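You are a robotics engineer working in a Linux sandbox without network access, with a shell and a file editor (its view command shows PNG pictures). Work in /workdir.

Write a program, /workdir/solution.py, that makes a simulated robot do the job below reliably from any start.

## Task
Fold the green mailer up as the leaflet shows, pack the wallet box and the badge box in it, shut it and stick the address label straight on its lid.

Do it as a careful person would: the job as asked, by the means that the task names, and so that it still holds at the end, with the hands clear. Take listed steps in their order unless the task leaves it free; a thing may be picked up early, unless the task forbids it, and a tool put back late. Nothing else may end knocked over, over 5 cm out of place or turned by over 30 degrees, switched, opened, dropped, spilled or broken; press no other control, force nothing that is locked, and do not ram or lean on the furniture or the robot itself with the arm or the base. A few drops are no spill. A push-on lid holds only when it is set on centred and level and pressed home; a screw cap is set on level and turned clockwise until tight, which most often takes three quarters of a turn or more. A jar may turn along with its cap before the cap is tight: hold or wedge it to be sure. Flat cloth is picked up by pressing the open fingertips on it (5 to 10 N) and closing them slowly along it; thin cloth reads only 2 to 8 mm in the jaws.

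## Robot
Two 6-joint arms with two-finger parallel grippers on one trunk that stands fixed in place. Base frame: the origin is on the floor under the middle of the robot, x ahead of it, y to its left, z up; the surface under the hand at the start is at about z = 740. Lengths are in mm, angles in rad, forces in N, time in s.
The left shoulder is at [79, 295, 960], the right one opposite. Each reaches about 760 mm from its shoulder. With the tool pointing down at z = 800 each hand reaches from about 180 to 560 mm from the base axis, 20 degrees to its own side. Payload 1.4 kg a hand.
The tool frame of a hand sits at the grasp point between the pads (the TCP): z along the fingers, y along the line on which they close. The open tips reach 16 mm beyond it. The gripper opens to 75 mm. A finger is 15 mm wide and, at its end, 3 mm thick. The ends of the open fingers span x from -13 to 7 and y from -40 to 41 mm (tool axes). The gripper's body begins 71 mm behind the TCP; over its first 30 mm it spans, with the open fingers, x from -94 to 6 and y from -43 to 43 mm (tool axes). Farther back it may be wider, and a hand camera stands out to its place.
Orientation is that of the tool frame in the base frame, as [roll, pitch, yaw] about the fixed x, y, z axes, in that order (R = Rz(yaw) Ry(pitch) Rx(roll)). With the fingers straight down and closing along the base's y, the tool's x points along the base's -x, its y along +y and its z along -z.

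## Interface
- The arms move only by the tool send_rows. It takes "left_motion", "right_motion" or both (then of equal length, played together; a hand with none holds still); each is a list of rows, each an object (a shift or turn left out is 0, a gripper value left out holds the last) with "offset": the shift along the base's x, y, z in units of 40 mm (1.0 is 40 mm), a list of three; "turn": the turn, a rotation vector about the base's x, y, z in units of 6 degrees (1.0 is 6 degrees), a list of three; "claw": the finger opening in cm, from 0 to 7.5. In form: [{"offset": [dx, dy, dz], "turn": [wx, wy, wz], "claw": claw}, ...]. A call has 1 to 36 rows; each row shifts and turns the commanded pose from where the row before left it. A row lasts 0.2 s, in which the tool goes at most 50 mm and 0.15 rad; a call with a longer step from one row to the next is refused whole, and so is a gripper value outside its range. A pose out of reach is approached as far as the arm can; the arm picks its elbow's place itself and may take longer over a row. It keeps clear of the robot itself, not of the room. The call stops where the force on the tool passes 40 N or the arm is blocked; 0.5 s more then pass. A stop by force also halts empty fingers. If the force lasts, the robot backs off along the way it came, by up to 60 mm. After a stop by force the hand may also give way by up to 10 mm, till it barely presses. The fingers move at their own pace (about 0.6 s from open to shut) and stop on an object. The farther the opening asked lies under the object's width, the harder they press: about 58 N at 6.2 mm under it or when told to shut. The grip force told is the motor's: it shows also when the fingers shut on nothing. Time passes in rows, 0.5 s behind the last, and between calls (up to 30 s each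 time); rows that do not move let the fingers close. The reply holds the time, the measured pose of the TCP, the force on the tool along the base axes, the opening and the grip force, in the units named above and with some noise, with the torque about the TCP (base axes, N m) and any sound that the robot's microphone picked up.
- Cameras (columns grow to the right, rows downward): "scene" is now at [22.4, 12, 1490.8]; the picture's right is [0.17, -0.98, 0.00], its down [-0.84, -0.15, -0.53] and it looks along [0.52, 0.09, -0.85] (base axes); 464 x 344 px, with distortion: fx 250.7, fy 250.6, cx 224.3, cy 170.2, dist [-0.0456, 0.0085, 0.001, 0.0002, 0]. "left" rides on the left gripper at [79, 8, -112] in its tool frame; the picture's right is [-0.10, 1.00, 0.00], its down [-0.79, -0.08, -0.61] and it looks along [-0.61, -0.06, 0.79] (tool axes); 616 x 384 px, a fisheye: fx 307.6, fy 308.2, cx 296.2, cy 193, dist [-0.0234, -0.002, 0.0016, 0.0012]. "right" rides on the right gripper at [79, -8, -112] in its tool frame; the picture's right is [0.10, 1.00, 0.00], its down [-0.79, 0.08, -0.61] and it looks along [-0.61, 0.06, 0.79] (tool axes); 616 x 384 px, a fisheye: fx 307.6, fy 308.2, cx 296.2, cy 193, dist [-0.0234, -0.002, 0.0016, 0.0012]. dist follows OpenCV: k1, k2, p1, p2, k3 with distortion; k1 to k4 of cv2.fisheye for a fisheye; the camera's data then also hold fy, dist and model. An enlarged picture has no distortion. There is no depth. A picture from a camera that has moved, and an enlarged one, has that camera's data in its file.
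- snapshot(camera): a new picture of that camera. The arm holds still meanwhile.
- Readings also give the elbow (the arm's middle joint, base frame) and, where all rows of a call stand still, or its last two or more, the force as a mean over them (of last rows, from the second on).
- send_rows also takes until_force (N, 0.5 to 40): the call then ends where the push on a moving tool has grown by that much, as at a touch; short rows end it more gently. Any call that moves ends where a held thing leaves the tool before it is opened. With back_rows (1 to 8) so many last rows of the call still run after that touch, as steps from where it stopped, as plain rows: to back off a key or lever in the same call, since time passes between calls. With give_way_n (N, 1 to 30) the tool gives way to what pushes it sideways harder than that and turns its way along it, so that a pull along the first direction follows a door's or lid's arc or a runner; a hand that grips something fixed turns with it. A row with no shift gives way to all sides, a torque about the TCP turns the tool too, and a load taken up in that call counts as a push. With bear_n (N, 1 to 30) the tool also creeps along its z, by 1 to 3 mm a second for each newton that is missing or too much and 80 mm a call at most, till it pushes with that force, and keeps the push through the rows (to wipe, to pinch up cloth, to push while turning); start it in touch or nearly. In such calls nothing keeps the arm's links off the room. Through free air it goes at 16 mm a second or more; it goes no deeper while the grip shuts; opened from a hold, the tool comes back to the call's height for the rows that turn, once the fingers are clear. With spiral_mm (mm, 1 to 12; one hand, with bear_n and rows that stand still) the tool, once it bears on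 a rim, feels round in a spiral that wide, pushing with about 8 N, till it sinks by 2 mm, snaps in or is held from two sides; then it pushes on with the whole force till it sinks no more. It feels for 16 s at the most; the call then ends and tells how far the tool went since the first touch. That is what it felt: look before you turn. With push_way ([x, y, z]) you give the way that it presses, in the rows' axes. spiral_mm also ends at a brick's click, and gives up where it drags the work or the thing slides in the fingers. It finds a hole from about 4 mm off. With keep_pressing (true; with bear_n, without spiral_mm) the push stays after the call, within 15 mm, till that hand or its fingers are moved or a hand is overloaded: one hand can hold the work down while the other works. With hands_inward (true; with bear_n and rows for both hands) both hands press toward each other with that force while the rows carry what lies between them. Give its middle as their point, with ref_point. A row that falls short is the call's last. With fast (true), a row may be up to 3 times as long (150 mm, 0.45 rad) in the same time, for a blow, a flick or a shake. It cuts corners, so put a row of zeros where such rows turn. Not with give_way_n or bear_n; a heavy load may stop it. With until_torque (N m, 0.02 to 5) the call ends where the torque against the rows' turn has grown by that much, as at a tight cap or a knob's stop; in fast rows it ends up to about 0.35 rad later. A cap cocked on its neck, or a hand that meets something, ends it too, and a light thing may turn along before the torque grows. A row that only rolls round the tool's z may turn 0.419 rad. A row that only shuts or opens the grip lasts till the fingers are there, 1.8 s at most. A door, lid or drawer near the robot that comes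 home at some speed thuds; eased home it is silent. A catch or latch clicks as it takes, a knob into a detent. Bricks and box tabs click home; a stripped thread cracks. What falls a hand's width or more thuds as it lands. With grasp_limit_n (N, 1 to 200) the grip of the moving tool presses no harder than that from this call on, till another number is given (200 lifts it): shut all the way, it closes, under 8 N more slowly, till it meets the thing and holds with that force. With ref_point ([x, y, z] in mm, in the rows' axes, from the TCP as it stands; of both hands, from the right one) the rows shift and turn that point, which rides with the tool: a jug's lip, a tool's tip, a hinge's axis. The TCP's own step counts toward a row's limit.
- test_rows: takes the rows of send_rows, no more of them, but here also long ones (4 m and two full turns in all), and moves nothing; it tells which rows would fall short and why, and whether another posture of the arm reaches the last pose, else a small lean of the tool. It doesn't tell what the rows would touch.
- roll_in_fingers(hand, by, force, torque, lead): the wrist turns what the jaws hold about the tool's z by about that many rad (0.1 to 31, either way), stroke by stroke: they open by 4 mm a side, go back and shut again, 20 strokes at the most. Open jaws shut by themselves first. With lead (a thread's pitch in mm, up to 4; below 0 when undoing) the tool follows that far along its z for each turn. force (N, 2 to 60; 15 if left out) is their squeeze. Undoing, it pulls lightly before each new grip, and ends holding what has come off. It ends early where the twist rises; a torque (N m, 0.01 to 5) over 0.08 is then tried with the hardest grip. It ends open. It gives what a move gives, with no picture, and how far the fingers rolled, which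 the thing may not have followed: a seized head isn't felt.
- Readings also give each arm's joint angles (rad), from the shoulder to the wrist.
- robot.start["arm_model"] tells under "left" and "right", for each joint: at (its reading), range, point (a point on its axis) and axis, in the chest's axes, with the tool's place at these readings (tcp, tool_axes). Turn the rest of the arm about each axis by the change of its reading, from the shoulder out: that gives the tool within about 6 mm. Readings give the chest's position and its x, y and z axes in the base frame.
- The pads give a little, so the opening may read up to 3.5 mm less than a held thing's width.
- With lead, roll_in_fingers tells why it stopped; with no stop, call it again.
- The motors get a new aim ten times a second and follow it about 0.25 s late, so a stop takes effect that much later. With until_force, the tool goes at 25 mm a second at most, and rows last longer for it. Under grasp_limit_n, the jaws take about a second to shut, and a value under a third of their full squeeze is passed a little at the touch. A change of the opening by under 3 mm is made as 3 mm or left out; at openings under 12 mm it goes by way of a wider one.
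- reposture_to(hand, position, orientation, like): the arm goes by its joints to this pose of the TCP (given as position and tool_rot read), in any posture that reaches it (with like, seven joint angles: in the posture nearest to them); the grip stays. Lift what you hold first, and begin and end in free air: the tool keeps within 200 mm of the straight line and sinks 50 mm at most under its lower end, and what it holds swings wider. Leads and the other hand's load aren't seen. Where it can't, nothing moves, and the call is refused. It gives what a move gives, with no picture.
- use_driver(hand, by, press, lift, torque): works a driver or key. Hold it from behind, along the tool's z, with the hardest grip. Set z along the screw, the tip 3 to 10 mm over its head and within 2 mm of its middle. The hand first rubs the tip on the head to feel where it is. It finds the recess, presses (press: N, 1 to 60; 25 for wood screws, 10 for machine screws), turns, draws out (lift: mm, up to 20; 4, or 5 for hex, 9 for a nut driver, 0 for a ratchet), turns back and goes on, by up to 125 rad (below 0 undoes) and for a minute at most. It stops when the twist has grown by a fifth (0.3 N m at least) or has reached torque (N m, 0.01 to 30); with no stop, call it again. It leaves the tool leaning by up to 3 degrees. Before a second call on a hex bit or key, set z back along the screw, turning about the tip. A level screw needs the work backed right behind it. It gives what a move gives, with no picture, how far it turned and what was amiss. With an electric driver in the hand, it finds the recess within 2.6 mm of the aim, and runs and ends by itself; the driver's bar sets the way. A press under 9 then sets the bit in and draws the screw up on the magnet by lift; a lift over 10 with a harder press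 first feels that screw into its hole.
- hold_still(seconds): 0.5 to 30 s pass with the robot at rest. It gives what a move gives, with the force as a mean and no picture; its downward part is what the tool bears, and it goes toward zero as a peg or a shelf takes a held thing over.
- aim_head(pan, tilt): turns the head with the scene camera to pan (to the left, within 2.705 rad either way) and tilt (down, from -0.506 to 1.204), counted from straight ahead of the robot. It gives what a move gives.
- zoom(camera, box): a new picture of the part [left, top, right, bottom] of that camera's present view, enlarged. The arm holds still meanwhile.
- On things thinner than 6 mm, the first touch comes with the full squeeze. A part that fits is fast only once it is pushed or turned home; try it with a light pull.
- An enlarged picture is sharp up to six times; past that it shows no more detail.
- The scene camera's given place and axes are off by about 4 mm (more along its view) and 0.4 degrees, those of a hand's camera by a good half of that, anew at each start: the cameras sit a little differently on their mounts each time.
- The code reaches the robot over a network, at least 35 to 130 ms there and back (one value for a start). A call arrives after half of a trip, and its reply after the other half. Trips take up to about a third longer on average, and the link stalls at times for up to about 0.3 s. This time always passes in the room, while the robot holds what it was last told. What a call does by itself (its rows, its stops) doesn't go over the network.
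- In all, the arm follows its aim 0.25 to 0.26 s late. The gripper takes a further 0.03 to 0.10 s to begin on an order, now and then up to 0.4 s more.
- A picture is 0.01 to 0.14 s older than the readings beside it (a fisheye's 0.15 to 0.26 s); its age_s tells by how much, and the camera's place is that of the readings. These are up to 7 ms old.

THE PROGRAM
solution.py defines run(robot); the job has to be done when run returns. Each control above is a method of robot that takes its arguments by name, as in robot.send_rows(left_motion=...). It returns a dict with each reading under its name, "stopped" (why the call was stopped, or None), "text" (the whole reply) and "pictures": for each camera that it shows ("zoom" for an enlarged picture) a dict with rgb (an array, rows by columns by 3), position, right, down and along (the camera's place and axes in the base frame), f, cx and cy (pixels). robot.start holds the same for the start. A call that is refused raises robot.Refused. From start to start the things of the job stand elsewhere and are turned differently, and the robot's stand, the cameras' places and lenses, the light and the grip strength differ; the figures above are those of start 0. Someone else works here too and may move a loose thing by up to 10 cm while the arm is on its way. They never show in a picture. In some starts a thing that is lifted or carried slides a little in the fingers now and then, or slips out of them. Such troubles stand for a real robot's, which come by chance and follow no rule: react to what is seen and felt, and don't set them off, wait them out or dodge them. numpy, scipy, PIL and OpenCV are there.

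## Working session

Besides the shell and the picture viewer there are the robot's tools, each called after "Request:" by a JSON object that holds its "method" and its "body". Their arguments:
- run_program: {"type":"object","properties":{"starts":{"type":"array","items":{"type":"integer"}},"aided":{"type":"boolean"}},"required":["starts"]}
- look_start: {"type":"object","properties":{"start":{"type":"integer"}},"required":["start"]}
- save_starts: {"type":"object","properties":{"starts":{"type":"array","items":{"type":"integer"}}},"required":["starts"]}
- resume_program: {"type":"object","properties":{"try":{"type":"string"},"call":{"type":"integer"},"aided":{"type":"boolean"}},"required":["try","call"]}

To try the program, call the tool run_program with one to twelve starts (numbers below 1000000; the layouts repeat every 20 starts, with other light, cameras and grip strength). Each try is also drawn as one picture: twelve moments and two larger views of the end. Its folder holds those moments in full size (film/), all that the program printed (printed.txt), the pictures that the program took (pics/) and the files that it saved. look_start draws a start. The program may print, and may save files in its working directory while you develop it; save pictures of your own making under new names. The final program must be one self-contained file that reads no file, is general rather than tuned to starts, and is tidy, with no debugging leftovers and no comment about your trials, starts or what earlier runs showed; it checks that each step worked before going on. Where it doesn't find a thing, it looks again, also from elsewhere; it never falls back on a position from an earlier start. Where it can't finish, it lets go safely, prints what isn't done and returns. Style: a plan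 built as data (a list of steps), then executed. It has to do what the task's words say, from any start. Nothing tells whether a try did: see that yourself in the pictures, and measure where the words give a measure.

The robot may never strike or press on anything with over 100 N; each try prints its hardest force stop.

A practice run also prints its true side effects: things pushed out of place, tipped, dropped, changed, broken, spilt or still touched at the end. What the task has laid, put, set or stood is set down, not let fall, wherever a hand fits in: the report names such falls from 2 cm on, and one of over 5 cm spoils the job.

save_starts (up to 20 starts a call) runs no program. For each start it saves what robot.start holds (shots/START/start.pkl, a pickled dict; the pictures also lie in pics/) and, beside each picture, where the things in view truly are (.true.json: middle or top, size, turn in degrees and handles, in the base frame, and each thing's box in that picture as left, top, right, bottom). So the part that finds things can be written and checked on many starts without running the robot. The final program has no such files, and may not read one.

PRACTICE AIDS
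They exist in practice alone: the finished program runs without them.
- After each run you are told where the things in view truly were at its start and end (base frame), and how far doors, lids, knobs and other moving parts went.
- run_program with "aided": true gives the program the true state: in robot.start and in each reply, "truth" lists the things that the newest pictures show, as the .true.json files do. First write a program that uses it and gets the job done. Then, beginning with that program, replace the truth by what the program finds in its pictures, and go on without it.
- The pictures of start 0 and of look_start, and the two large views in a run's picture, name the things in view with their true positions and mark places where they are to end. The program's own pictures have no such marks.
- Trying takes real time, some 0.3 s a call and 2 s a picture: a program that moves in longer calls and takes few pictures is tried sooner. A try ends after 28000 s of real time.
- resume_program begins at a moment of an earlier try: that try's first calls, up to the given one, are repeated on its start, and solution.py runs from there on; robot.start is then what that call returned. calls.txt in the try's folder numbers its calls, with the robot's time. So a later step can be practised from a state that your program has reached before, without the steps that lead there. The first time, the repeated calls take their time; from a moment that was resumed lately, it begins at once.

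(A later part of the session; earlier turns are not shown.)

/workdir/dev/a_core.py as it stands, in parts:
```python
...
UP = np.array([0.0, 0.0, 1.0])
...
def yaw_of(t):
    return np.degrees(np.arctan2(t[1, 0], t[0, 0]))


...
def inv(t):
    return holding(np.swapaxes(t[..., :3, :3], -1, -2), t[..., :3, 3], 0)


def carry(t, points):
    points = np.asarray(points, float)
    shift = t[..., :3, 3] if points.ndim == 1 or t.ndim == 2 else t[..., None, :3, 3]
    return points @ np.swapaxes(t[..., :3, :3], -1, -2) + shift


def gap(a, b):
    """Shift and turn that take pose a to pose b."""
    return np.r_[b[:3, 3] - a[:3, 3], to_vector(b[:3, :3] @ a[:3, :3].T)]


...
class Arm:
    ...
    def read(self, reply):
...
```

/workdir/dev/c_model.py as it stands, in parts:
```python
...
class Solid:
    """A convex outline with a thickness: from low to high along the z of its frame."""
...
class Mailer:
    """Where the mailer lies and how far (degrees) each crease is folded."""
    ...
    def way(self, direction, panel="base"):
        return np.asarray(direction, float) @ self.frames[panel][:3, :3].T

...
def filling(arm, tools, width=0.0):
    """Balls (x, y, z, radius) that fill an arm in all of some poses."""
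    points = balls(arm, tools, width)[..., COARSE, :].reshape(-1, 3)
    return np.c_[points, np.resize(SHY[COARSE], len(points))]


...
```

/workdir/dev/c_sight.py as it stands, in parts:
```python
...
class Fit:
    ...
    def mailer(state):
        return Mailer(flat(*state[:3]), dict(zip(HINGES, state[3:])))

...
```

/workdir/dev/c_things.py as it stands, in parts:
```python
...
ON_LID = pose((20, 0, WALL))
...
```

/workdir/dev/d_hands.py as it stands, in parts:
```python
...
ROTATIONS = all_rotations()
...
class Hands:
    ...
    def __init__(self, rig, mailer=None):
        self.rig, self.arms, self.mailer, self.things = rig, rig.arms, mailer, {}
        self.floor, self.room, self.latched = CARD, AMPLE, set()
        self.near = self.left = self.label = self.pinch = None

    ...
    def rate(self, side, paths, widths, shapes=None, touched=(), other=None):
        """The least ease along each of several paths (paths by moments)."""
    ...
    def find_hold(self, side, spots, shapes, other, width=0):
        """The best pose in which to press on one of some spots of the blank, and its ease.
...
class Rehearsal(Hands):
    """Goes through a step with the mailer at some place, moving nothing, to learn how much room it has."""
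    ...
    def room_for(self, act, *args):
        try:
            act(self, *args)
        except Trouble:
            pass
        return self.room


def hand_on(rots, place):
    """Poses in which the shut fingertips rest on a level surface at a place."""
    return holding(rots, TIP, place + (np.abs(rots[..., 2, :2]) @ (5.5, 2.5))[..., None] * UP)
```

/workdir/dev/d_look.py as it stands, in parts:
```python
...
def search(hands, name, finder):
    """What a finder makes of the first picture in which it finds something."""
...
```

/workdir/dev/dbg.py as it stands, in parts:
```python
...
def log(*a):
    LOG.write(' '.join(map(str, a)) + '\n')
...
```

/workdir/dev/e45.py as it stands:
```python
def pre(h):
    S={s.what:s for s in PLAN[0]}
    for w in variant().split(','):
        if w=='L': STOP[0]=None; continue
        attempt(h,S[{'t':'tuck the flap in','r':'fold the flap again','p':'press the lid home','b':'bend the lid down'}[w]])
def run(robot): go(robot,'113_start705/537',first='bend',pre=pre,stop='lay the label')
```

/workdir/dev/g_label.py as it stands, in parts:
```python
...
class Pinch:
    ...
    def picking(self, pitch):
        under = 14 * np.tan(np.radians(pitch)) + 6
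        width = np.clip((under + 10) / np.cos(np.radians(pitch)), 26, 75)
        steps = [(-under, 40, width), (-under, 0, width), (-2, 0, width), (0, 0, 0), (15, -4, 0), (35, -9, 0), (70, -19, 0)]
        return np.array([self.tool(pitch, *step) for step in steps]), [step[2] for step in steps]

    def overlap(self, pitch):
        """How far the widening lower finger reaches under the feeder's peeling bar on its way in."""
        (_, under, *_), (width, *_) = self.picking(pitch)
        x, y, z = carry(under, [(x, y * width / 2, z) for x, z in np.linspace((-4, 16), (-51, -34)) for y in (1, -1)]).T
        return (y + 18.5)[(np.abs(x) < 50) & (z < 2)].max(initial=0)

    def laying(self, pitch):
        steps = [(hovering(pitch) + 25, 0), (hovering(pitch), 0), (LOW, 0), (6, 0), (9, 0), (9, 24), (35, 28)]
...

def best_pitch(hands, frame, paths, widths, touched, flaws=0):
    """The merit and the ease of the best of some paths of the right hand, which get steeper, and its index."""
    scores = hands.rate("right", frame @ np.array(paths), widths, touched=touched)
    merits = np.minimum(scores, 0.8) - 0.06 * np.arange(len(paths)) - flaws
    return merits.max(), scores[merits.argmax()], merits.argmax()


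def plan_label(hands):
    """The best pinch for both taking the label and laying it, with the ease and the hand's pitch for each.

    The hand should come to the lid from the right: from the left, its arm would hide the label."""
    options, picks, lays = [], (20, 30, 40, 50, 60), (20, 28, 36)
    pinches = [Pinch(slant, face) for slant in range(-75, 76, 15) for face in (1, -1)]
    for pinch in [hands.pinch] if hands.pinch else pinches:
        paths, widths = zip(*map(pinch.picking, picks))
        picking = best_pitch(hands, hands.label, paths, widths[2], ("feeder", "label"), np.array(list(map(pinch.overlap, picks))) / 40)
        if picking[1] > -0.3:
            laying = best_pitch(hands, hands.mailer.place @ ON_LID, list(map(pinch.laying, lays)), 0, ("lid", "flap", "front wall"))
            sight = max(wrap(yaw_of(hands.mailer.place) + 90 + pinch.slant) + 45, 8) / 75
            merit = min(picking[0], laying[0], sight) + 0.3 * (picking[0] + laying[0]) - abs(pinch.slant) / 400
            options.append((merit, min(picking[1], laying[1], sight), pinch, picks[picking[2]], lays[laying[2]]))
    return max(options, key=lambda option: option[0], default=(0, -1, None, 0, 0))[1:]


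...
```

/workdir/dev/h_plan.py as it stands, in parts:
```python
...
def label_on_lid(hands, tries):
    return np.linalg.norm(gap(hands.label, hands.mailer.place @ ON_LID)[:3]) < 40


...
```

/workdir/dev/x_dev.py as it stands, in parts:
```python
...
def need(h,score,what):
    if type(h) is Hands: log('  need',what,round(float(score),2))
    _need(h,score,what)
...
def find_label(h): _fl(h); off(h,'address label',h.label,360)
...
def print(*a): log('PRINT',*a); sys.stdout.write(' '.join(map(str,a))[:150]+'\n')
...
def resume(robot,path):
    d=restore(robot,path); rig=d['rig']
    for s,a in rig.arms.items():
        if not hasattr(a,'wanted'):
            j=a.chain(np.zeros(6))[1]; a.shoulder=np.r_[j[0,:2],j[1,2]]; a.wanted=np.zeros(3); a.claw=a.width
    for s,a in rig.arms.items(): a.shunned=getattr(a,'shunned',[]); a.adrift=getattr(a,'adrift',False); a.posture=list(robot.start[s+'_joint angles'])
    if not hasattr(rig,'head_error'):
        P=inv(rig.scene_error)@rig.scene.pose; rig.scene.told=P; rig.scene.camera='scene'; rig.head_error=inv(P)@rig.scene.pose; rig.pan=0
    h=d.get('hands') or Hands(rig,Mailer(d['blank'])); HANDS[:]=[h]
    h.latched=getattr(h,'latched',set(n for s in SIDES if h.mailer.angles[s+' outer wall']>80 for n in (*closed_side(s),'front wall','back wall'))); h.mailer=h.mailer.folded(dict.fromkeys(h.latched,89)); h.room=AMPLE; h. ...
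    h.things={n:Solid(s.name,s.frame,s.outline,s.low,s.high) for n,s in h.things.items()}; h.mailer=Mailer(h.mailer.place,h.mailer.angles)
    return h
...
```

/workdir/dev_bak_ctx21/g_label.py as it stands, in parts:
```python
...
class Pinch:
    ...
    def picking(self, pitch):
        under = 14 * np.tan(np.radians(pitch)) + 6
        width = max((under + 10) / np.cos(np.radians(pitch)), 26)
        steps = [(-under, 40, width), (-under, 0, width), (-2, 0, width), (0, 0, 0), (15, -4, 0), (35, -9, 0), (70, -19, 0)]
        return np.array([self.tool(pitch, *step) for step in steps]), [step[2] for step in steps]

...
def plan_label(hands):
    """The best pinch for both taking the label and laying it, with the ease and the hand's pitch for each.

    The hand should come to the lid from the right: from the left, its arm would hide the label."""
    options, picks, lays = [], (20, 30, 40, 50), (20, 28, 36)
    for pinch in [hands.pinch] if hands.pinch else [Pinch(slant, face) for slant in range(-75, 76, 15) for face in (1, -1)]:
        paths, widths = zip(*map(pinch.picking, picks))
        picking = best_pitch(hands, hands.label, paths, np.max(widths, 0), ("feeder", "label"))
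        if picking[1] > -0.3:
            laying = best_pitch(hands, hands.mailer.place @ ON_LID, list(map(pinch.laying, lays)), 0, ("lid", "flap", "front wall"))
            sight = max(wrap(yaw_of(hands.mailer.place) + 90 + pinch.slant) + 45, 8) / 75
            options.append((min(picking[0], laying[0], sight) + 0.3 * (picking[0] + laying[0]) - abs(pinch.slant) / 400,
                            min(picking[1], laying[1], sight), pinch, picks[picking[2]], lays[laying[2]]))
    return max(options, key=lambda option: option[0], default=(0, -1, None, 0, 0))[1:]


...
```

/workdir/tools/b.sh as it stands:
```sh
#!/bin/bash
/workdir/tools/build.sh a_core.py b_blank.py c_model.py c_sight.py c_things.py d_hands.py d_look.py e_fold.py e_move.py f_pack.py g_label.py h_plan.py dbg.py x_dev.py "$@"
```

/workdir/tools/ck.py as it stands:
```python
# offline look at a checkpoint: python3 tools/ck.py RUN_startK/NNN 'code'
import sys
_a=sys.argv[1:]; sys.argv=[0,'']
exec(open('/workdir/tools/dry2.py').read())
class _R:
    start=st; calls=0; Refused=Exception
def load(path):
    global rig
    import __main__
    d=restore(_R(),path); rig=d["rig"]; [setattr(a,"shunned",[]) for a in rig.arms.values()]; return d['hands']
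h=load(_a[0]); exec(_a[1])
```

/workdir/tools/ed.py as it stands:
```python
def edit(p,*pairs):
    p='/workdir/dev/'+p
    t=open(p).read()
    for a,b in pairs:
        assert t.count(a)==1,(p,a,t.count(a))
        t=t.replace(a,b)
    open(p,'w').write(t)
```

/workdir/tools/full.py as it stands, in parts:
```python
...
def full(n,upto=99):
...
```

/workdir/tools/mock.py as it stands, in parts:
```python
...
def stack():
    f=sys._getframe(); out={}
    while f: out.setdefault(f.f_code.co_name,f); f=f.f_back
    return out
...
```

```bash
cd /workdir; sed -n '/lay the label/,$p' runs/118_start705/log.txt | cut -c1-200; cat dev/d_look.py
```

```text
== 579 lay the label on the lid t2055 cpu24
  DRAG to [390.  37.] -94
  need slide the mailer 1.29
  need slide the mailer 0.99
581 bear l -59,-25,58 m-1,0,3 f0,0,-7 w0 RFE=89
583 bear r 59,-32,58 m1,7,6 f0,0,-6 w0 ROW=89
584 pull l 7,-30,58 m-5,-1,3 f2,0,-5 w0 M=[396,34,741]-92
584 pull r 122,-54,57 m-2,1,7 f6,-4,-1 w0 
585 follo l 7,-30,58 m-5,-1,3 f2,0,-5 w0 
585 follo r 122,-54,57 m-2,1,7 f6,-4,-1 w0 
586 follo l 7,-30,59 m-5,-1,2 f1,0,-4 w0 
586 follo r 122,-53,57 m-2,1,7 f6,-4,0 w0 
587 follo l 7,-30,59 m-5,-1,2 f1,0,-4 w0 
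587 follo r 121,-53,58 m-2,0,6 f6,-4,1 w0 
588 follo l 6,-30,58 m-5,0,3 f0,-1,-4 w0 
588 follo r 121,-52,58 m-2,0,5 f5,-4,2 w0 
SEEN  [393.  37.] -92 [396.0, 34.0, 741.0] -92.0 fit 25
  need take the label to the lid 0.84
  need hold the label down 1.22
596 take_ r 416,-77,85 m-8,5,-10 f-3,0,-4 w0 FW=89
597 take_ r 386,-72,142 m2,0,3 f2,0,2 w0 L=91 TF=88
602 aim_l r 32,-28,110 m2,0,-1 f0,0,0 w0 BW=91 LLW=95
603 settl r 33,-29,108 m1,1,1 f0,0,0 w0 
604 settl r 33,-31,106 m0,2,4 f2,0,1 w0 
605 settl r 35,-30,105 m-2,2,5 f2,0,1 w0 
  AIM 606 left fit 0.038 share 0.69 seen [ 4.6  0.1 61. ] 4.1 true [13.1 -1.5 85. ] 8.0 34 0 M [396.0, 34.0, 741.0] -92.0 [394.8  35.7] -91.6
607 aim_l r 45,-28,74 m-1,-2,-2 f1,0,0 w0 RFE=89 RIW=84
608 settl r 46,-31,72 m-1,1,0 f1,0,0 w0 
609 settl r 46,-29,71 m-1,-1,1 f0,0,0 w0 
610 settl r 45,-30,71 m0,0,1 f0,0,0 w0 
  AIM 611 left fit 0.038 share 0.81 seen [20.6  6.3 61. ] -1.5 true [22.8  5.8 68. ] -2.0 5 0 M [396.0, 34.0, 741.0] -92.0 [394.6  35.8] -92.0
612 aim_l r 46,-31,71 m0,0,1 f0,0,0 w0 
  AIM 613 left fit 0.039 share 0.82 seen [19.   2.2 61. ] 2.0 true [22.   1.8 68. ] 2.0 6 0 M [396.0, 34.0, 741.0] -92.0 [394.8  35.7] -91.9
615 lay_l r 46,-32,68 m0,0,-1 f0,0,0 w0 L=90 M=[396,34,741]-93
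615 lay_l l 17,19,85 m3,-2,-2 f1,0,-1 w30 
616 bear l 17,21,65 m3,-4,1 f1,0,-7 w30 
617 lay_l r 73,-41,91 m0,2,5 f4,-1,1 w8 L=91
SEEN  [394.  37.] -93 [396.0, 34.0, 741.0] -93.0 fit 38,38,39,32,34
  IN address label [21.9  2.2 61. ] 2.0 3 [799.0, 802.0]
== 624 smooth the label down t0 cpu45
  DRAG to [395. 110.] -80
  need slide the mailer 1.29
  need slide the mailer 0.84
626 bear l -59,-26,58 m-1,1,3 f0,0,-7 w0 LIW=87 LOW=89
628 bear r 62,-32,57 m-2,7,6 f-1,0,-7 w0 RFE=89 ROW=89
629 pull l -130,-37,59 m4,-3,2 f-2,0,-4 w0 M=[400,108,741]-82
629 pull r -9,-19,58 m0,5,5 f-2,1,-7 w0 
630 follo l -130,-38,58 m4,-3,3 f-2,0,-3 w0 
630 follo r -9,-19,58 m0,5,5 f-2,1,-7 w0 
631 follo l -130,-38,58 m4,-2,3 f-1,0,-3 w0 M=[400,109,741]-82
631 follo r -9,-19,59 m0,5,4 f-2,2,-6 w0 
632 follo l -130,-38,58 m4,-2,3 f-1,-1,-3 w0 
632 follo r -10,-19,59 m1,5,4 f-3,2,-6 w0 
633 follo l -130,-38,58 m4,-2,3 f-1,-1,-2 w0 
633 follo r -9,-18,59 m0,4,4 f-3,3,-5 w0 
SEEN  [398. 112.] -82 [401.0, 109.0, 741.0] -82.0 fit 31,34
  need smooth the label 1.01
642 bear l -55,-1,60 m0,1,1 f0,0,-10 w50 BW=91 FW=89 M=[401,109,741]-82
655 smoot r 126,13,62 m-1,4,9 f2,-1,3 w0 RIW=85 ROW=89
657 clear l -56,1,105 m1,-1,0 f0,0,1 w50 BW=91
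SEEN  [398. 112.] -82 [401.0, 109.0, 741.0] -82.0 fit 31,34
LID  [398. 112.] -82 [401.0, 109.0, 741.0] -82.0 fit 19,19
  IN address label [22.5  1.9 61. ] 2.0 3 [799.0, 802.0]
PRINT DONE


# ---------------------------------------------------------------- looking

def cover(arm, tool, width):
    """The places and radii of balls that hide at least what an arm does."""
    points = balls(arm, tool, width)
    return np.vstack([points, points[-7:-2] + 45 * UP]), np.r_[RADII, RADII[-7:-2]] * 1.15 + 4


def without_arms(hands, view):
    """A view with the arms marked as hiding what lies behind them, and with the trunk before the table left out."""
    if hands.near is not None:
        for x, y in product((0, 60, 120), range(-600, 600, 60)):
            tile = block("tile", flat(hands.near - 32 - x, y, 0), (60, 60, 0)).corners()
            if carry(inv(view.pose), tile)[:, 2].min() > 10:
                hide(view, tile)
    for arm in hands.arms.values():
        hide(view, *cover(arm, arm.tool(), arm.width))
    return view


def lookout(hands, side, target, heading, steep, distance, width=0.0, other=None):
    """A pose in which a hand's camera looks at a target along about a heading and downward by so many degrees."""
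    arm, tools = hands.arms[side], []
    toward = unit((arm.shoulder - target) * (1, 1, 0))
    for shift, extra in sorted(product(range(0, 161, 40), (0, 10, 25, -12, -24)), key=lambda by: by[0] + 5 * abs(by[1])):
        rot = turn(UP, heading) @ turn((0, 1, 0), steep + extra + 24 - 90) @ pointing()
        sight = turn(UP, heading) @ turn((0, 1, 0), steep + extra) @ (distance, 0, 0)
        tool = holding(rot, arm.mount[:3, 3], target + shift * toward - sight)
        tools.append(raised(tool, max(0, TABLE + 60 - carry(tool, TIP)[2])))
    scores = ease(arm, np.array(tools), width, [], other=hands.filled(OTHER[side]) if other is None else other)
    for solid in hands.solids():
        scores = np.minimum(scores, (solid.distance(balls(arm, np.array(tools), width)) - RADII).min(1) / 40)
    return tools[(scores > 0.7).argmax()] if scores.max() > 0.7 else None


def bearing(arm, point):
    return np.degrees(np.arctan2(*(point - arm.shoulder)[1::-1]))


def watch(hands, points, right):
    """A view from the head or the left hand that shows some points from above, past the right hand in some pose."""
    arm, middle, scene = hands.arms["left"], points.mean(0), hands.rig.scene
    places, radii = cover(hands.arms["right"], right, 0)

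    def merit(eye):
        clear = cdist(np.linspace(eye, points, 40).reshape(-1, 3), places) > radii
        return clear.reshape(40, len(points), -1).all((0, 2)).mean() + 0.5 * unit(eye - middle)[2]

    other = np.vstack([hands.filled("right"), filling(hands.arms["right"], right) + (0, 0, 0, 10)])
    tools = [lookout(hands, "left", middle, bearing(arm, middle) + swing, steep, distance, 75, other)
             for swing, distance, steep in product((0, -40, 40, -80), (250, 330), (85, 65))]
    merits = [-1 if tool is None else merit(carry(tool, arm.mount[:3, 3])) - 0.004 * i for i, tool in enumerate(tools)]
    if max(merits) < merit(scene.pose[:3, 3]) - 0.03:
        return scene
    tool = tools[np.argmax(merits)]
    hands.travel("left", tool, 75)
    return hands.rig.look("left")


def views(hands):
    """Pictures of the table: from the head, turned this way and that, and then from each hand."""
    for pan in (0, 0.3, -0.3):
        hands.rig.aim_head(pan)
        yield without_arms(hands, hands.rig.look("scene"))
    for side, arm in hands.arms.items():
        target = np.array([430, 230 * arm.sign, TABLE])
        tool = lookout(hands, side, target, bearing(arm, target), 70, 380)
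        if tool is not None:
            hands.travel(side, tool)
            yield without_arms(hands, hands.rig.look(side))
            hands.draw_back(side)


def search(hands, name, finder):
    """What a finder makes of the first picture in which it finds something."""
    for view in views(hands):
        found = finder(view)
        if found is not None:
            hands.draw_back()
            hands.rig.aim_head(0)
            return found
    raise Trouble(f"the {name} isn't to be seen")


def on_table(hands, right=-650):
    """Marks the cells of the table, up to some y on the right, that are within reach."""
    return (np.abs(XS - hands.near - 260) < 280) * ((YS < hands.left + 20) & (YS > right))[:, None]


def close_look(hands, view, solid, tint, margin=12):
    """The pose of a thing of some tint from an enlarged picture, or None if it isn't about where the solid is."""
    close = without_arms(hands, hands.rig.zoom(view, solid.corners(), margin))
    corners = carry(inv(solid.frame), solid.corners())
    place, share = match(close, Tints(close).votes(tint), corners, solid.frame)
    return place if share > 0.4 else None


def find_label(hands):
    def finder(view):
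        place, score = spot_label(view, on_table(hands))
        return close_look(hands, view, block("label", place, LABEL), "white") if score > 0.3 else None

    hands.label = search(hands, "label", finder)
    hands.things["feeder"] = block("feeder", hands.label @ pose((0, 40, -FEEDER[2])), np.add(FEEDER, (14, 14, 0)))
    hands.things["label"] = block("label", hands.label, np.add(LABEL, (10, 10, 4)), low=-6)


def find_box(hands, name):
    def finder(view):
        if "feeder" in hands.things:
            hide(view, block("feeder", hands.things["feeder"].frame, np.add(FEEDER, 16)).corners())
        place, score = spot_box(view, name, on_table(hands, -450))
        return close_look(hands, view, block(name, place, GOODS[name]), COLOURS[name]) if score > 0.3 else None

    hands.things[name] = block(name, search(hands, name, finder), GOODS[name])


def find_boxes(hands):
    for name in GOODS:
        find_box(hands, name)


def come_over(hands, name, tool, claw):
    """Bring the left hand over a box and see that this still lies where it did."""
    hands.travel("left", tool, claw)
    view, box = without_arms(hands, hands.rig.look("left")), hands.things[name]
    place, share = match(view, Tints(view).votes(COLOURS[name]), carry(inv(box.frame), box.corners()), box.frame)
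    if share < 0.15 or np.linalg.norm(carry(place @ inv(box.frame), box.corners()) - box.corners(), axis=1).max() > 14:
        raise Trouble(f"the {name} isn't where it was")
    return place @ inv(box.frame)


def find_blank(hands):
    """Find the flat blank, the edges of the table and the leaflet."""
    def finder(view):
        place = spot_blank(view)
        if place is not None:
            hands.near, hands.left = table_edges(view)
            leaflet = spot_leaflet(view, place)[0]
            hands.things["leaflet"] = block("leaflet", leaflet, (430, 120, 290))
        return place

    hands.near = None
    hands.mailer = Mailer(search(hands, "green mailer", finder))


def fixed_creases(hands, shape):
    """The creases that needn't be looked at: the latched ones, and those that a lowered lid hides."""
    return hands.latched | ({"flap", "left wing", "right wing"} if shape.angles["lid"] > 35 else set())


def look(hands, before=None, unsure=()):
    """See where the mailer lies and how it is folded: as expected, as before, or otherwise at the creases named."""
    expected = hands.mailer
    shapes = [expected]
    if before is not None and before.angles != expected.angles:
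        shapes.append(before.folded({name: expected.angles[name] for name in hands.latched}))
    corners = np.vstack([solid.corners() for shape in shapes + [expected.folded({name: angle}) for name in unsure for angle in (0, 45, 90)]
                         for solid in shape.solids()])

    def finder(view, margin=35, shifts=tuple(product((-60, 0, 60), (-60, 0, 60), (-0.3, 0, 0.3)))):
        close = hands.rig.zoom(view, corners, margin)
        if expected.angles["lid"] < 35:
            hide(close, hands.things["leaflet"].corners())
        misfit, mailer = min((Fit(close, shape, unsure, fixed_creases(hands, shape)).best(shifts) for shape in shapes),
                             key=lambda fit: fit[0])
        return mailer if misfit < (0.06 if mailer.angles["lid"] > 35 and len(shifts) > 1 else 0.03) else None

    hands.mailer = finder(hands.rig.scene, 8, [(0, 0, 0)]) or search(hands, "green mailer", finder)


def look_at_lid(hands):
    """From above a lid that is ajar looks shut, so look at it from the side."""
    m, fits = hands.mailer, []
    shapes, loose = [m.folded({"lid": lid, "flap": flap}) for lid, flap in ((46, 74), (80, 95))], {"lid", "flap"}
    corners = np.vstack([solid.corners() for lid in (30, 90) for solid in m.folded({"lid": lid}).solids()])
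    for swing, side in product((10, 30, 50), SIDES):
        heading = yaw_of(m.place) + 90 + (90 - swing) * WAY[side]
        tool = lookout(hands, side, m.at("base", 0, 0, WALL + 25), heading, 18, 250, 75)
        if tool is not None:
            hands.travel(side, tool, 75)
            close = hands.rig.zoom(hands.rig.look(side), corners)
            fits += [Fit(close, shape, loose, set(PANELS) - loose).best([(0, 0, 0)]) for shape in shapes]
            hands.draw_back(side)
            misfit, seen = min(fits, key=lambda fit: fit[0])
            if misfit < 0.02 + 0.01 * len(fits) / len(shapes):
                lid, flap = seen.angles["lid"], np.clip(seen.angles["flap"] + 3, 25, 76)
                tucked = lid > (62 if flap > 60 else 68)
                hands.mailer = m.folded({"lid": min(lid, 90), "flap": 95} if tucked else {"lid": min(lid, 55), "flap": flap})
                return
    raise Trouble("the lid can't be made out")


def look_for_box(hands, name):
    """See whether a box lies in the mailer, or else where it does lie."""
    m, size = hands.mailer, GOODS[name]
    if m.angles["left outer wall"] > 80:
        mouth = block("mouth", m.place, (146, 98, WALL), WALL).corners()
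        close = hands.rig.zoom(hands.rig.scene, mouth, 25)
        hide(close, mouth)
        if (getattr(Tints(close), COLOURS[name]) * close.hidden).sum() / close.hidden.sum() > 0.3 * size[0] * size[1] / (146 * 98):
            hands.floor += size[2]
            del hands.things[name]
            return
    find_box(hands, name)


def look_for_label(hands):
    """See whether the label lies on the lid, or else where it does lie."""
    if hands.pinch is None:
        place = close_look(hands, hands.rig.scene, block("label", hands.mailer.place @ ON_LID, LABEL), "white", 25)
        if place is None:
            find_label(hands)
        else:
            hands.label = place


# Each sighting: how far the camera is swung round the blank, how steeply it looks down, and from how far.
TOUR = ((0, 62, 270), (-70, 55, 230), (-35, 85, 240), (35, 45, 230), (80, 70, 230), (30, 88, 210), (0, 45, 200))


def calibrate(hands):
    """Look at the flat blank from many sides, to learn where the hands and the cameras truly are."""
    rig = hands.rig
    scene = rig.look("scene")
    close = rig.zoom(scene, carry(hands.mailer.place, rim(OUTLINE)[0]))
    from_head = sight_blank(close, hands.mailer.place, 2)
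    if from_head is None:
        raise Trouble("the outline of the blank can't be made out")
    calibration = Calibration(rig, level(close.pose @ inv(from_head[0])))
    for side, arm in rig.arms.items():
        middle, count = carry(calibration.blank, (0, 40, 0)), 0
        for swing, steep, distance in TOUR:
            tool = lookout(hands, side, middle, bearing(arm, middle) + swing * arm.sign, steep, distance)
            if tool is not None:
                hands.travel(side, tool)
                count += calibration.add(side, rig.look(side))
        hands.draw_back(side)
        if count < 3:
            raise Trouble(f"the {side} hand's camera doesn't see enough of the blank")
    hands.mailer = Mailer(calibration.blank)
    rig.head_error = inv(scene.told) @ calibration.blank @ from_head[0] @ inv(close.pose) @ scene.pose
    rig.look("scene")
```

```bash
cd /workdir; for d in runs/11[0-3]_start*; do if grep -q "smooth the label down" $d/log.txt; then echo "$d: $(sed -n '/== .*smooth the label/,$p' $d/log.txt | grep -E 'DRAG|need smooth|smoot|IN address|meet the other' | cut -c1-75 | grep -v == | tr '\n' '|' | cut -c1-230)"; fi; done
```

```text
runs/110_start403:   need smooth the label 0.81|666 smoot r 29,-3,63 m0,0,0 f0,0,0 w0 RIW=85 ROW=89 RWT=94|PRINT Trying to smooth the label down: a move was stopped in row 20 (right |  IN address label [13.3 -0.5 61. ] 4.0 3 [799.0, 804.0]|  need sm
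runs/110_start407:   need smooth the label 0.81|643 smoot r 11,32,61 m0,0,0 f0,0,0 w0 RBE=89 ROW=89|PRINT Trying to smooth the label down: a move was stopped in row 13 (left h|  IN address label [10.1 -1.5 60. ] 4.0 3 [798.0, 802.0]|  need smooth th
runs/110_start408:   need smooth the label 0.8|600 smoot r 38,38,64 m-3,2,8 f2,-1,3 w0 M=[420,15,741]-93 RBE=89 RIW=85 ROW|  IN address label [10.8  3.6 60. ] 0.0 3 [798.0, 802.0]|
runs/110_start409:   DRAG to [455. -10.] -105|  DRAG to [455. -10.] -105|  need smooth the label 0.99|674 smoot r 27,14,68 m-4,-1,4 f1,0,2 w0 RIW=85 ROW=89 RWT=94|  IN address label [42.2 12.8 61. ] 14.0 3 [798.0, 804.0]|
runs/110_start415:   DRAG to [410.  10.] -90|  need smooth the label 0.81|694 smoot r 13,41,65 m0,0,0 f0,0,0 w0 M=[419,4,741]-93 RBE=89 RWT=93|PRINT Trying to smooth the label down: a move was stopped in row 17 (right |  IN address label [42.7 14.5 
runs/110_start417:   need smooth the label 0.83|553 smoot r 31,40,65 m0,2,7 f2,-1,3 w0 RBE=89 RWT=94|  IN address label [11.9  2.  60. ] 5.0 3 [798.0, 802.0]|
runs/110_start419:   need smooth the label 0.94|615 smoot r 35,39,68 m-1,1,4 f2,-1,2 w0 M=[360,-43,741]-82 RBE=89 RIW=87|  IN address label [10.5  2.6 60. ] 0.0 3 [798.0, 802.0]|
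runs/111_start500:   need smooth the label 0.99|622 smoot r 38,29,68 m-1,1,4 f1,0,2 w0 M=[367,29,741]-75 RBE=89 RIW=85 ROW=|  IN address label [11.8 -6.3 60. ] -2.0 3 [797.0, 802.0]|
runs/111_start501:   need smooth the label 1.08|577 smoot r 35,31,66 m-3,2,5 f1,0,2 w0 M=[368,29,741]-77 RBE=89 RIW=90|  IN address label [ 7.6 -2.8 60. ] -2.0 3 [798.0, 802.0]|
runs/111_start511:   need smooth the label 0.81|701 smoot r 40,27,64 m-3,4,8 f1,0,3 w0 M=[416,9,741]-87 RWT=93|  IN address label [ 9.8 -4.5 60. ] -5.0 3 [797.0, 802.0]|
runs/111_start513:   need smooth the label 0.83|634 smoot r 36,31,67 m0,3,3 f1,0,1 w0 M=[346,-45,741]-79 RBE=89 RIW=85 RWT=|  IN address label [10.6 -3.1 60. ] -2.0 3 [798.0, 802.0]|
runs/111_start514:   need smooth the label 0.73|598 smoot r 36,28,66 m0,4,4 f1,0,2 w0 M=[432,-52,741]-76 RBE=89 RWT=94|  IN address label [11.4 -3.9 60. ] -1.0 3 [798.0, 802.0]|
runs/111_start516:   need smooth the label 0.88|526 smoot r 37,38,69 m-1,0,3 f1,0,2 w0 RBE=89 RIW=84 RWT=94|  IN address label [11.2  0.6 60. ] 0.0 3 [798.0, 802.0]|
runs/111_start518:   need smooth the label 0.88|606 smoot r 39,34,67 m-2,5,4 f1,0,1 w0 M=[351,-47,741]-84 RBE=89 RIW=85 ROW|  IN address label [11.1  0.8 60. ] -1.0 3 [798.0, 802.0]|
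runs/112_start602:   DRAG to [395. 110.] -80|  need smooth the label 0.84|674 smoot r 129,71,69 m-5,6,3 f1,0,1 w0 M=[395,109,741]-81 RBE=89|  IN address label [20.1 -1.2 61. ] -4.0 3 [799.0, 804.0]|
runs/112_start605:   DRAG to [470.  70.] -100|  need smooth the label 1.01|667 smoot r 18,-33,65 m2,-4,6 f1,-2,3 w0 RFE=89 RWT=94|  IN address label [18.1  0.8 60. ] 0.0 3 [798.0, 802.0]|
runs/112_start606:   DRAG to [410.  10.] -90|  need smooth the label 0.91|602 smoot r 124,52,66 m-1,3,5 f1,0,2 w0 RBE=89 ROW=89|  IN address label [22.3 -3.5 60. ] 0.0 3 [798.0, 802.0]|
runs/112_start607:   DRAG to [455. -10.] -105|  need smooth the label 0.89|595 smoot r 37,-38,67 m-1,0,3 f0,-1,2 w0 RFE=89|  IN address label [18.5 -3.3 60. ] -3.0 3 [797.0, 802.0]|
runs/112_start608:   DRAG to [455. -10.] -105|  need smooth the label 1.12|   ! 581 ['right hand out of reach, approached as far as the arm can: row 3|   ! 583 ['right hand out of reach, approached as far as the arm can: row 1|   ! 584 ['right hand 
runs/112_start611:   DRAG to [455. -10.] -105|  need smooth the label 1.04|568 smoot r 33,-16,68 m0,0,4 f1,-2,2 w0 M=[464,-13,741]-107 RFE=89 RIW=84|  IN address label [20.7 -6.2 60. ] 7.0 3 [797.0, 804.0]|
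runs/113_start700:   DRAG to [410.  10.] -90|  need smooth the label 1.04|650 smoot r 14,-7,67 m-3,-2,3 f1,0,1 w0 M=[413,-2,741]-98 RWT=94|  IN address label [21.9 -5.  60. ] -2.0 3 [797.0, 802.0]|
runs/113_start701:   DRAG to [410.  10.] -90|  need smooth the label 0.8|624 smoot r 15,-1,69 m-7,-1,1 f1,0,2 w0 RIW=85|  IN address label [20.2 -0.5 61. ] -5.0 3 [798.0, 804.0]|
runs/113_start702:   DRAG to [440.  50.] -75|  DRAG to [440.  50.] -75|  need smooth the label 0.78|683 smoot r 41,30,69 m-5,-4,2 f2,-1,1 w0 M=[452,44,741]-81 RBE=89 RIW=85 RO|  IN address label [19.1 -7.1 60. ] 2.0 3 [797.0, 802.0]|
runs/113_start704:   DRAG to [430.  52.] -91|  DRAG to [455. -10.] -105|  need smooth the label 0.86|   ! 749 ['right hand out of reach, approached as far as the arm can: row 2|   ! 750 ['right hand out of reach, approached as far as the arm can: ro
runs/113_start709:   DRAG to [470.  70.] -100|  need smooth the label 0.87|705 smoot r -6,-67,63 m-3,-3,9 f1,-1,3 w0 RFE=89|  IN address label [20.5 -6.9 61. ] -5.0 1 [799.0, 802.0]|
runs/113_start710:   DRAG to [395.  70.] -105|  need smooth the label 1.0|567 smoot r 104,73,67 m-6,-1,4 f1,0,1 w0 M=[390,76,741]-105 RBE=89 RWT=94|  IN address label [22.6 -3.3 61. ] -6.0 3 [799.0, 802.0]|
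runs/113_start711:   DRAG to [395.  70.] -105|  need smooth the label 1.22|606 smoot r 105,89,69 m-5,2,2 f0,0,0 w0 M=[388,73,741]-105 RBE=89|  IN address label [19.5 -3.1 60. ] -3.0 3 [798.0, 802.0]|
runs/113_start712:   DRAG to [380.  70.] -85|  need smooth the label 0.87|571 smoot r 112,73,64 m-2,5,7 f1,0,2 w0 M=[386,75,741]-84 RBE=89 RWT=93|  IN address label [18.7 -4.  60. ] -4.0 3 [798.0, 803.0]|
```

```bash
cd /workdir; python3 - <<'EOF' > /tmp/cks2.txt
import glob,os,re
for d in sorted(glob.glob('/workdir/runs/11[2-3]_start*'))+['/workdir/runs/116_start705','/workdir/runs/118_start705']:
    t=open(d+'/log.txt').read(); m=re.search(r'== (\d+) smooth the label',t)
    if m: print(os.path.basename(d)+'/%03d'%int(m[1]))
EOF
cat > /tmp/c6.py <<'EOF'
for ck in open('/tmp/cks2.txt').read().split():
    h=load(ck); h.mailer=Mailer(h.mailer.place,h.mailer.angles); h.things={n:Solid(s.name,s.frame,s.outline,s.low,s.high) for n,s in h.things.items()}
    hands=h
    spots = sorted(((x, y) for x in range(-24, 25, 12) for y in np.linspace(-37, 37, 7)), key=np.linalg.norm)
    places = carry(hands.label, np.c_[spots, np.zeros(len(spots))])
    out=[]
    hold, room = hands.find_hold("left", [(-55, 0)], [], np.c_[places + 10 * UP, np.full(len(spots), 8)], 50)
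    rots = ROTATIONS[ROTATIONS[:, 2, 2] < -0.75]
    P=np.stack([hand_on(rots, place) for place in places[-4:]], 1)
    scores = hands.rate("right", P, 0, other=filling(hands.arms["left"], hold.tool, 50))
    free = hands.rate("right", P, 0)
    print(ck,h.mailer.place[:2,3].round(),round(yaw_of(h.mailer.place)),carry(inv(h.mailer.place),h.label[:3,3]).round(),'hold',round(room,2),'tilt',(inv(h.mailer.place)@hold.tool)[:3,2].round(2),(inv(h.mailer.place)@hold.tool)[:3,0].round(1),'right',round(scores.max(),2),round(free.max(),2))
EOF
python3 tools/ck.py 116_start705/576 "$(cat /tmp/c6.py)"
```

```text
112_start602/645 [448.  44.] -84 [20. -0. 61.] hold 1.47 tilt [ 0.  0. -1.] [ 0.9 -0.3  0. ] right -0.21 1.5
112_start605/638 [402.  94.] -90 [17.  2. 61.] hold 1.34 tilt [ 0.2 -0.  -1. ] [ 1.  -0.   0.2] right 0.37 1.5
112_start606/571 [429. -67.] -96 [23. -3. 61.] hold 1.5 tilt [ 0.  0. -1.] [ 0.9 -0.3  0. ] right 0.36 1.5
112_start607/566 [391.   6.] -90 [20. -4. 61.] hold 1.47 tilt [ 0.  0. -1.] [ 0.9 -0.3  0. ] right 0.32 1.5
112_start608/559 [369.  29.] -76 [19. -2. 61.] hold 1.36 tilt [ 0.2 -0.1 -1. ] [-0.9  0.3 -0.2] right -0.13 1.5
112_start611/537 [411.  -2.] -88 [21. -6. 61.] hold 1.5 tilt [ 0.3  0.  -0.9] [-0.9  0.  -0.3] right 0.3 1.5
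113_start700/621 [368.  31.] -76 [22. -5. 61.] hold 1.5 tilt [ 0.2 -0.1 -1. ] [-0.9  0.3 -0.2] right -0.15 1.5
113_start701/595 [374.  35.] -79 [21. -1. 61.] hold 1.5 tilt [ 0.2 -0.1 -1. ] [-0.9  0.3 -0.2] right -0.12 1.5
113_start702/636 [445.  52.] -79 [19. -7. 61.] hold 1.49 tilt [ 0.3 -0.  -0.9] [-0.9  0.  -0.3] right 0.26 1.5
113_start704/713 [404. 114.] -76 [20.  1. 61.] hold 1.45 tilt [ 0.  0. -1.] [ 0.9 -0.3  0. ] right 0.23 1.5
113_start709/673 [369. 132.] -77 [20. -7. 61.] hold 1.47 tilt [ 0.  0. -1.] [ 0.9 -0.3  0. ] right 0.23 1.5
113_start710/538 [411.  13.] -94 [23. -4. 61.] hold 1.5 tilt [ 0.  0. -1.] [ 0.9 -0.3  0. ] right 0.32 1.5
113_start711/575 [417.  -4.] -82 [20. -3. 61.] hold 1.4 tilt [ 0.2 -0.1 -1. ] [-0.9  0.3 -0.2] right -0.13 1.5
113_start712/540 [429.  11.] -85 [19. -5. 61.] hold 1.4 tilt [ 0.  0. -1.] [ 0.9 -0.3  0. ] right 0.31 1.5
116_start705/651 [390. 103.] -81 [23.  7. 61.] hold 1.5 tilt [ 0.  0. -1.] [ 0.9 -0.3  0. ] right 0.39 1.5
118_start705/624 [394.  37.] -93 [22.  2. 61.] hold 1.43 tilt [ 0.  0. -1.] [ 0.9 -0.3  0. ] right 0.37 1.5
```

```bash
cd /workdir; python3 - <<'EOF'
import sys; sys.path.insert(0,'/workdir/tools')
from ed import edit
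edit('g_label.py',
('''        width = np.clip((under + 10) / np.cos(np.radians(pitch)), 26, 75)
''','''        width = max((under + 10) / np.cos(np.radians(pitch)), 26)
'''),
('''    def overlap(self, pitch):
        """How far the widening lower finger reaches under the feeder's peeling bar on its way in."""
        (_, under, *_), (width, *_) = self.picking(pitch)
        x, y, z = carry(under, [(x, y * width / 2, z) for x, z in np.linspace((-4, 16), (-51, -34)) for y in (1, -1)]).T
        return (y + 18.5)[(np.abs(x) < 50) & (z < 2)].max(initial=0)

''',''),
('''touched, flaws=0):''','''touched):'''),
(''' - 0.06 * np.arange(len(paths)) - flaws''',''' - 0.06 * np.arange(len(paths))'''),
('''(20, 30, 40, 50, 60)''','''(20, 30, 40, 50)'''),
('''widths[2], ("feeder", "label"), np.array(list(map(pinch.overlap, picks))) / 40)''','''np.max(widths, 0), ("feeder", "label"))'''),
('''    places = carry(hands.label, np.c_[spots, np.zeros(len(spots))])
    hold, room = hands.find_hold("left", [(-55, 0)], [], np.c_[places + 10 * UP, np.full(len(spots), 8)], 50)
    rots = ROTATIONS[ROTATIONS[:, 2, 2] < -0.75]
    scores = hands.rate("right", np.stack([hand_on(rots, place) for place in places[-4:]], 1), 0,
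                        other=filling(hands.arms["left"], hold.tool, 50))
    best = (np.minimum(scores, 0.8) - rots[:, 2, 2]).argmax()
    hands.need(min(room, scores[best]), "smooth the label")
    tools = [hand_on(rots[best], place) for place in places]
''','''    places, rots = carry(hands.mailer.place @ hands.stuck, np.c_[spots, np.zeros(len(spots))]), ROTATIONS[ROTATIONS[:, 2, 2] < -0.75]
    scores = hands.rate("right", np.stack([hand_on(rots, place) for place in places[-4:]], 1), 0)
    best = (np.minimum(scores, 1) + rots[:, :, 2] @ hands.mailer.way((-0.3, 0, -1)) + 0.1 * rots[:, :, 0] @ hands.mailer.way((-1, 0, 0))).argmax()
    tools = np.array([hand_on(rots[best], place) for place in places])
    hold, room = hands.find_hold("left", [(-58, 0)], [], filling(hands.arms["right"], tools[-4:]), 50)
    hands.need(min(room, scores[best]), "smooth the label")
'''))
edit('d_look.py',
('''        if place is None:
            find_label(hands)
        else:
            hands.label = place
''','''        if place is None:
            find_label(hands)
        seen = inv(hands.mailer.place) @ (hands.label if place is None else place)
        hands.stuck = seen if np.linalg.norm(gap(seen, ON_LID)[:3]) < 40 else None
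'''))
edit('d_hands.py',('self.near = self.left = self.label = self.pinch = None','self.near = self.left = self.label = self.pinch = self.stuck = None'))
edit('h_plan.py',('''    return np.linalg.norm(gap(hands.label, hands.mailer.place @ ON_LID)[:3]) < 40
''','''    return hands.stuck is not None
'''))
edit('x_dev.py',("h.pinch=getattr(h,'pinch',None);","h.pinch=getattr(h,'pinch',None); h.stuck=getattr(h,'stuck',None);"))
EOF
tools/b.sh e45.py; cat > /tmp/c6.py <<'EOF'
for ck in open('/tmp/cks2.txt').read().split():
    h=load(ck); h.mailer=Mailer(h.mailer.place,h.mailer.angles); h.things={n:Solid(s.name,s.frame,s.outline,s.low,s.high) for n,s in h.things.items()}
    h.stuck=inv(h.mailer.place)@h.label
    r=Rehearsal(h,h.mailer.place); s=r.room_for(smooth_label); F=inv(h.mailer.place)
    print(ck,h.mailer.place[:2,3].round(),round(yaw_of(h.mailer.place)),round(s,2),'L z',(F@r.arms['left'].aim)[:3,2].round(2),'x',(F@r.arms['left'].aim)[:3,0].round(1),'R z',(F@r.arms['right'].aim)[:3,2].round(2),'x',(F@r.arms['right'].aim)[:3,0].round(1))
EOF
python3 tools/ck.py 116_start705/576 "np.set_printoptions(precision=2)
$(cat /tmp/c6.py)"
```

```text
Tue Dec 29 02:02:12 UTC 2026
112_start602/645 [448.  44.] -84 1.5 L z [ 0.6  -0.22 -0.77] x [ 0.7 -0.3  0.6] R z [-0.17  0.3  -0.94] x [-0.7 -0.7 -0.1]
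112_start605/638 [402.  94.] -90 1.08 L z [ 0.64 -0.   -0.77] x [ 0.8 -0.   0.6] R z [-0.32  0.11 -0.94] x [-0.3 -0.9  0. ]
112_start606/571 [429. -67.] -96 1.1 L z [ 0.72 -0.26 -0.64] x [ 0.6 -0.2  0.8] R z [-0.12  0.13 -0.98] x [-0.8 -0.6  0. ]
112_start607/566 [391.   6.] -90 0.97 L z [ 0.72 -0.26 -0.64] x [ 0.6 -0.2  0.8] R z [-0.1   0.14 -0.98] x [-0.9 -0.5  0. ]
112_start608/559 [369.  29.] -76 -0.38 L z [-0.  0. -1.] x [-0.2 -1.   0. ] R z [-0. -0. -1.] x [-0.2 -1.  -0. ]
112_start611/537 [411.  -2.] -88 0.87 L z [ 0.72 -0.26 -0.64] x [ 0.6 -0.2  0.8] R z [-0.1   0.14 -0.98] x [-0.9 -0.5  0. ]
113_start700/621 [368.  31.] -76 -0.13 L z [ 0.  0. -1.] x [-0.2 -1.  -0. ] R z [ 0. -0. -1.] x [-0.2 -1.  -0. ]
113_start701/595 [374.  35.] -79 -0.03 L z [ 0.  0. -1.] x [-0.2 -1.  -0. ] R z [ 0. -0. -1.] x [-0.2 -1.  -0. ]
113_start702/636 [445.  52.] -79 0.06 L z [ 0.72 -0.26 -0.64] x [ 0.6 -0.2  0.8] R z [-0.07  0.16 -0.98] x [-0.9 -0.3  0. ]
113_start704/713 [404. 114.] -76 1.48 L z [ 0.6  -0.22 -0.77] x [ 0.7 -0.3  0.6] R z [-0.13  0.32 -0.94] x [-0.8 -0.6 -0.1]
113_start709/673 [369. 132.] -77 1.0 L z [ 0.64 -0.   -0.77] x [ 0.8 -0.   0.6] R z [-0.29  0.18 -0.94] x [-0.5 -0.8  0. ]
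113_start710/538 [411.  13.] -94 1.09 L z [ 0.72 -0.26 -0.64] x [ 0.6 -0.2  0.8] R z [-0.11  0.13 -0.98] x [-0.8 -0.6  0. ]
113_start711/575 [417.  -4.] -82 0.24 L z [ 0.72 -0.26 -0.64] x [ 0.6 -0.2  0.8] R z [-0.08  0.15 -0.98] x [-0.9 -0.4  0. ]
113_start712/540 [429.  11.] -85 0.5 L z [ 0.72 -0.26 -0.64] x [ 0.6 -0.2  0.8] R z [-0.09  0.15 -0.98] x [-0.9 -0.4  0. ]
116_start705/651 [390. 103.] -81 1.1 L z [ 0.64 -0.   -0.77] x [ 0.8 -0.   0.6] R z [-0.3   0.16 -0.94] x [-0.5 -0.9  0. ]
118_start705/624 [394.  37.] -93 0.97 L z [ 0.72 -0.26 -0.64] x [ 0.6 -0.2  0.8] R z [-0.11  0.14 -0.98] x [-0.8 -0.5  0. ]
```

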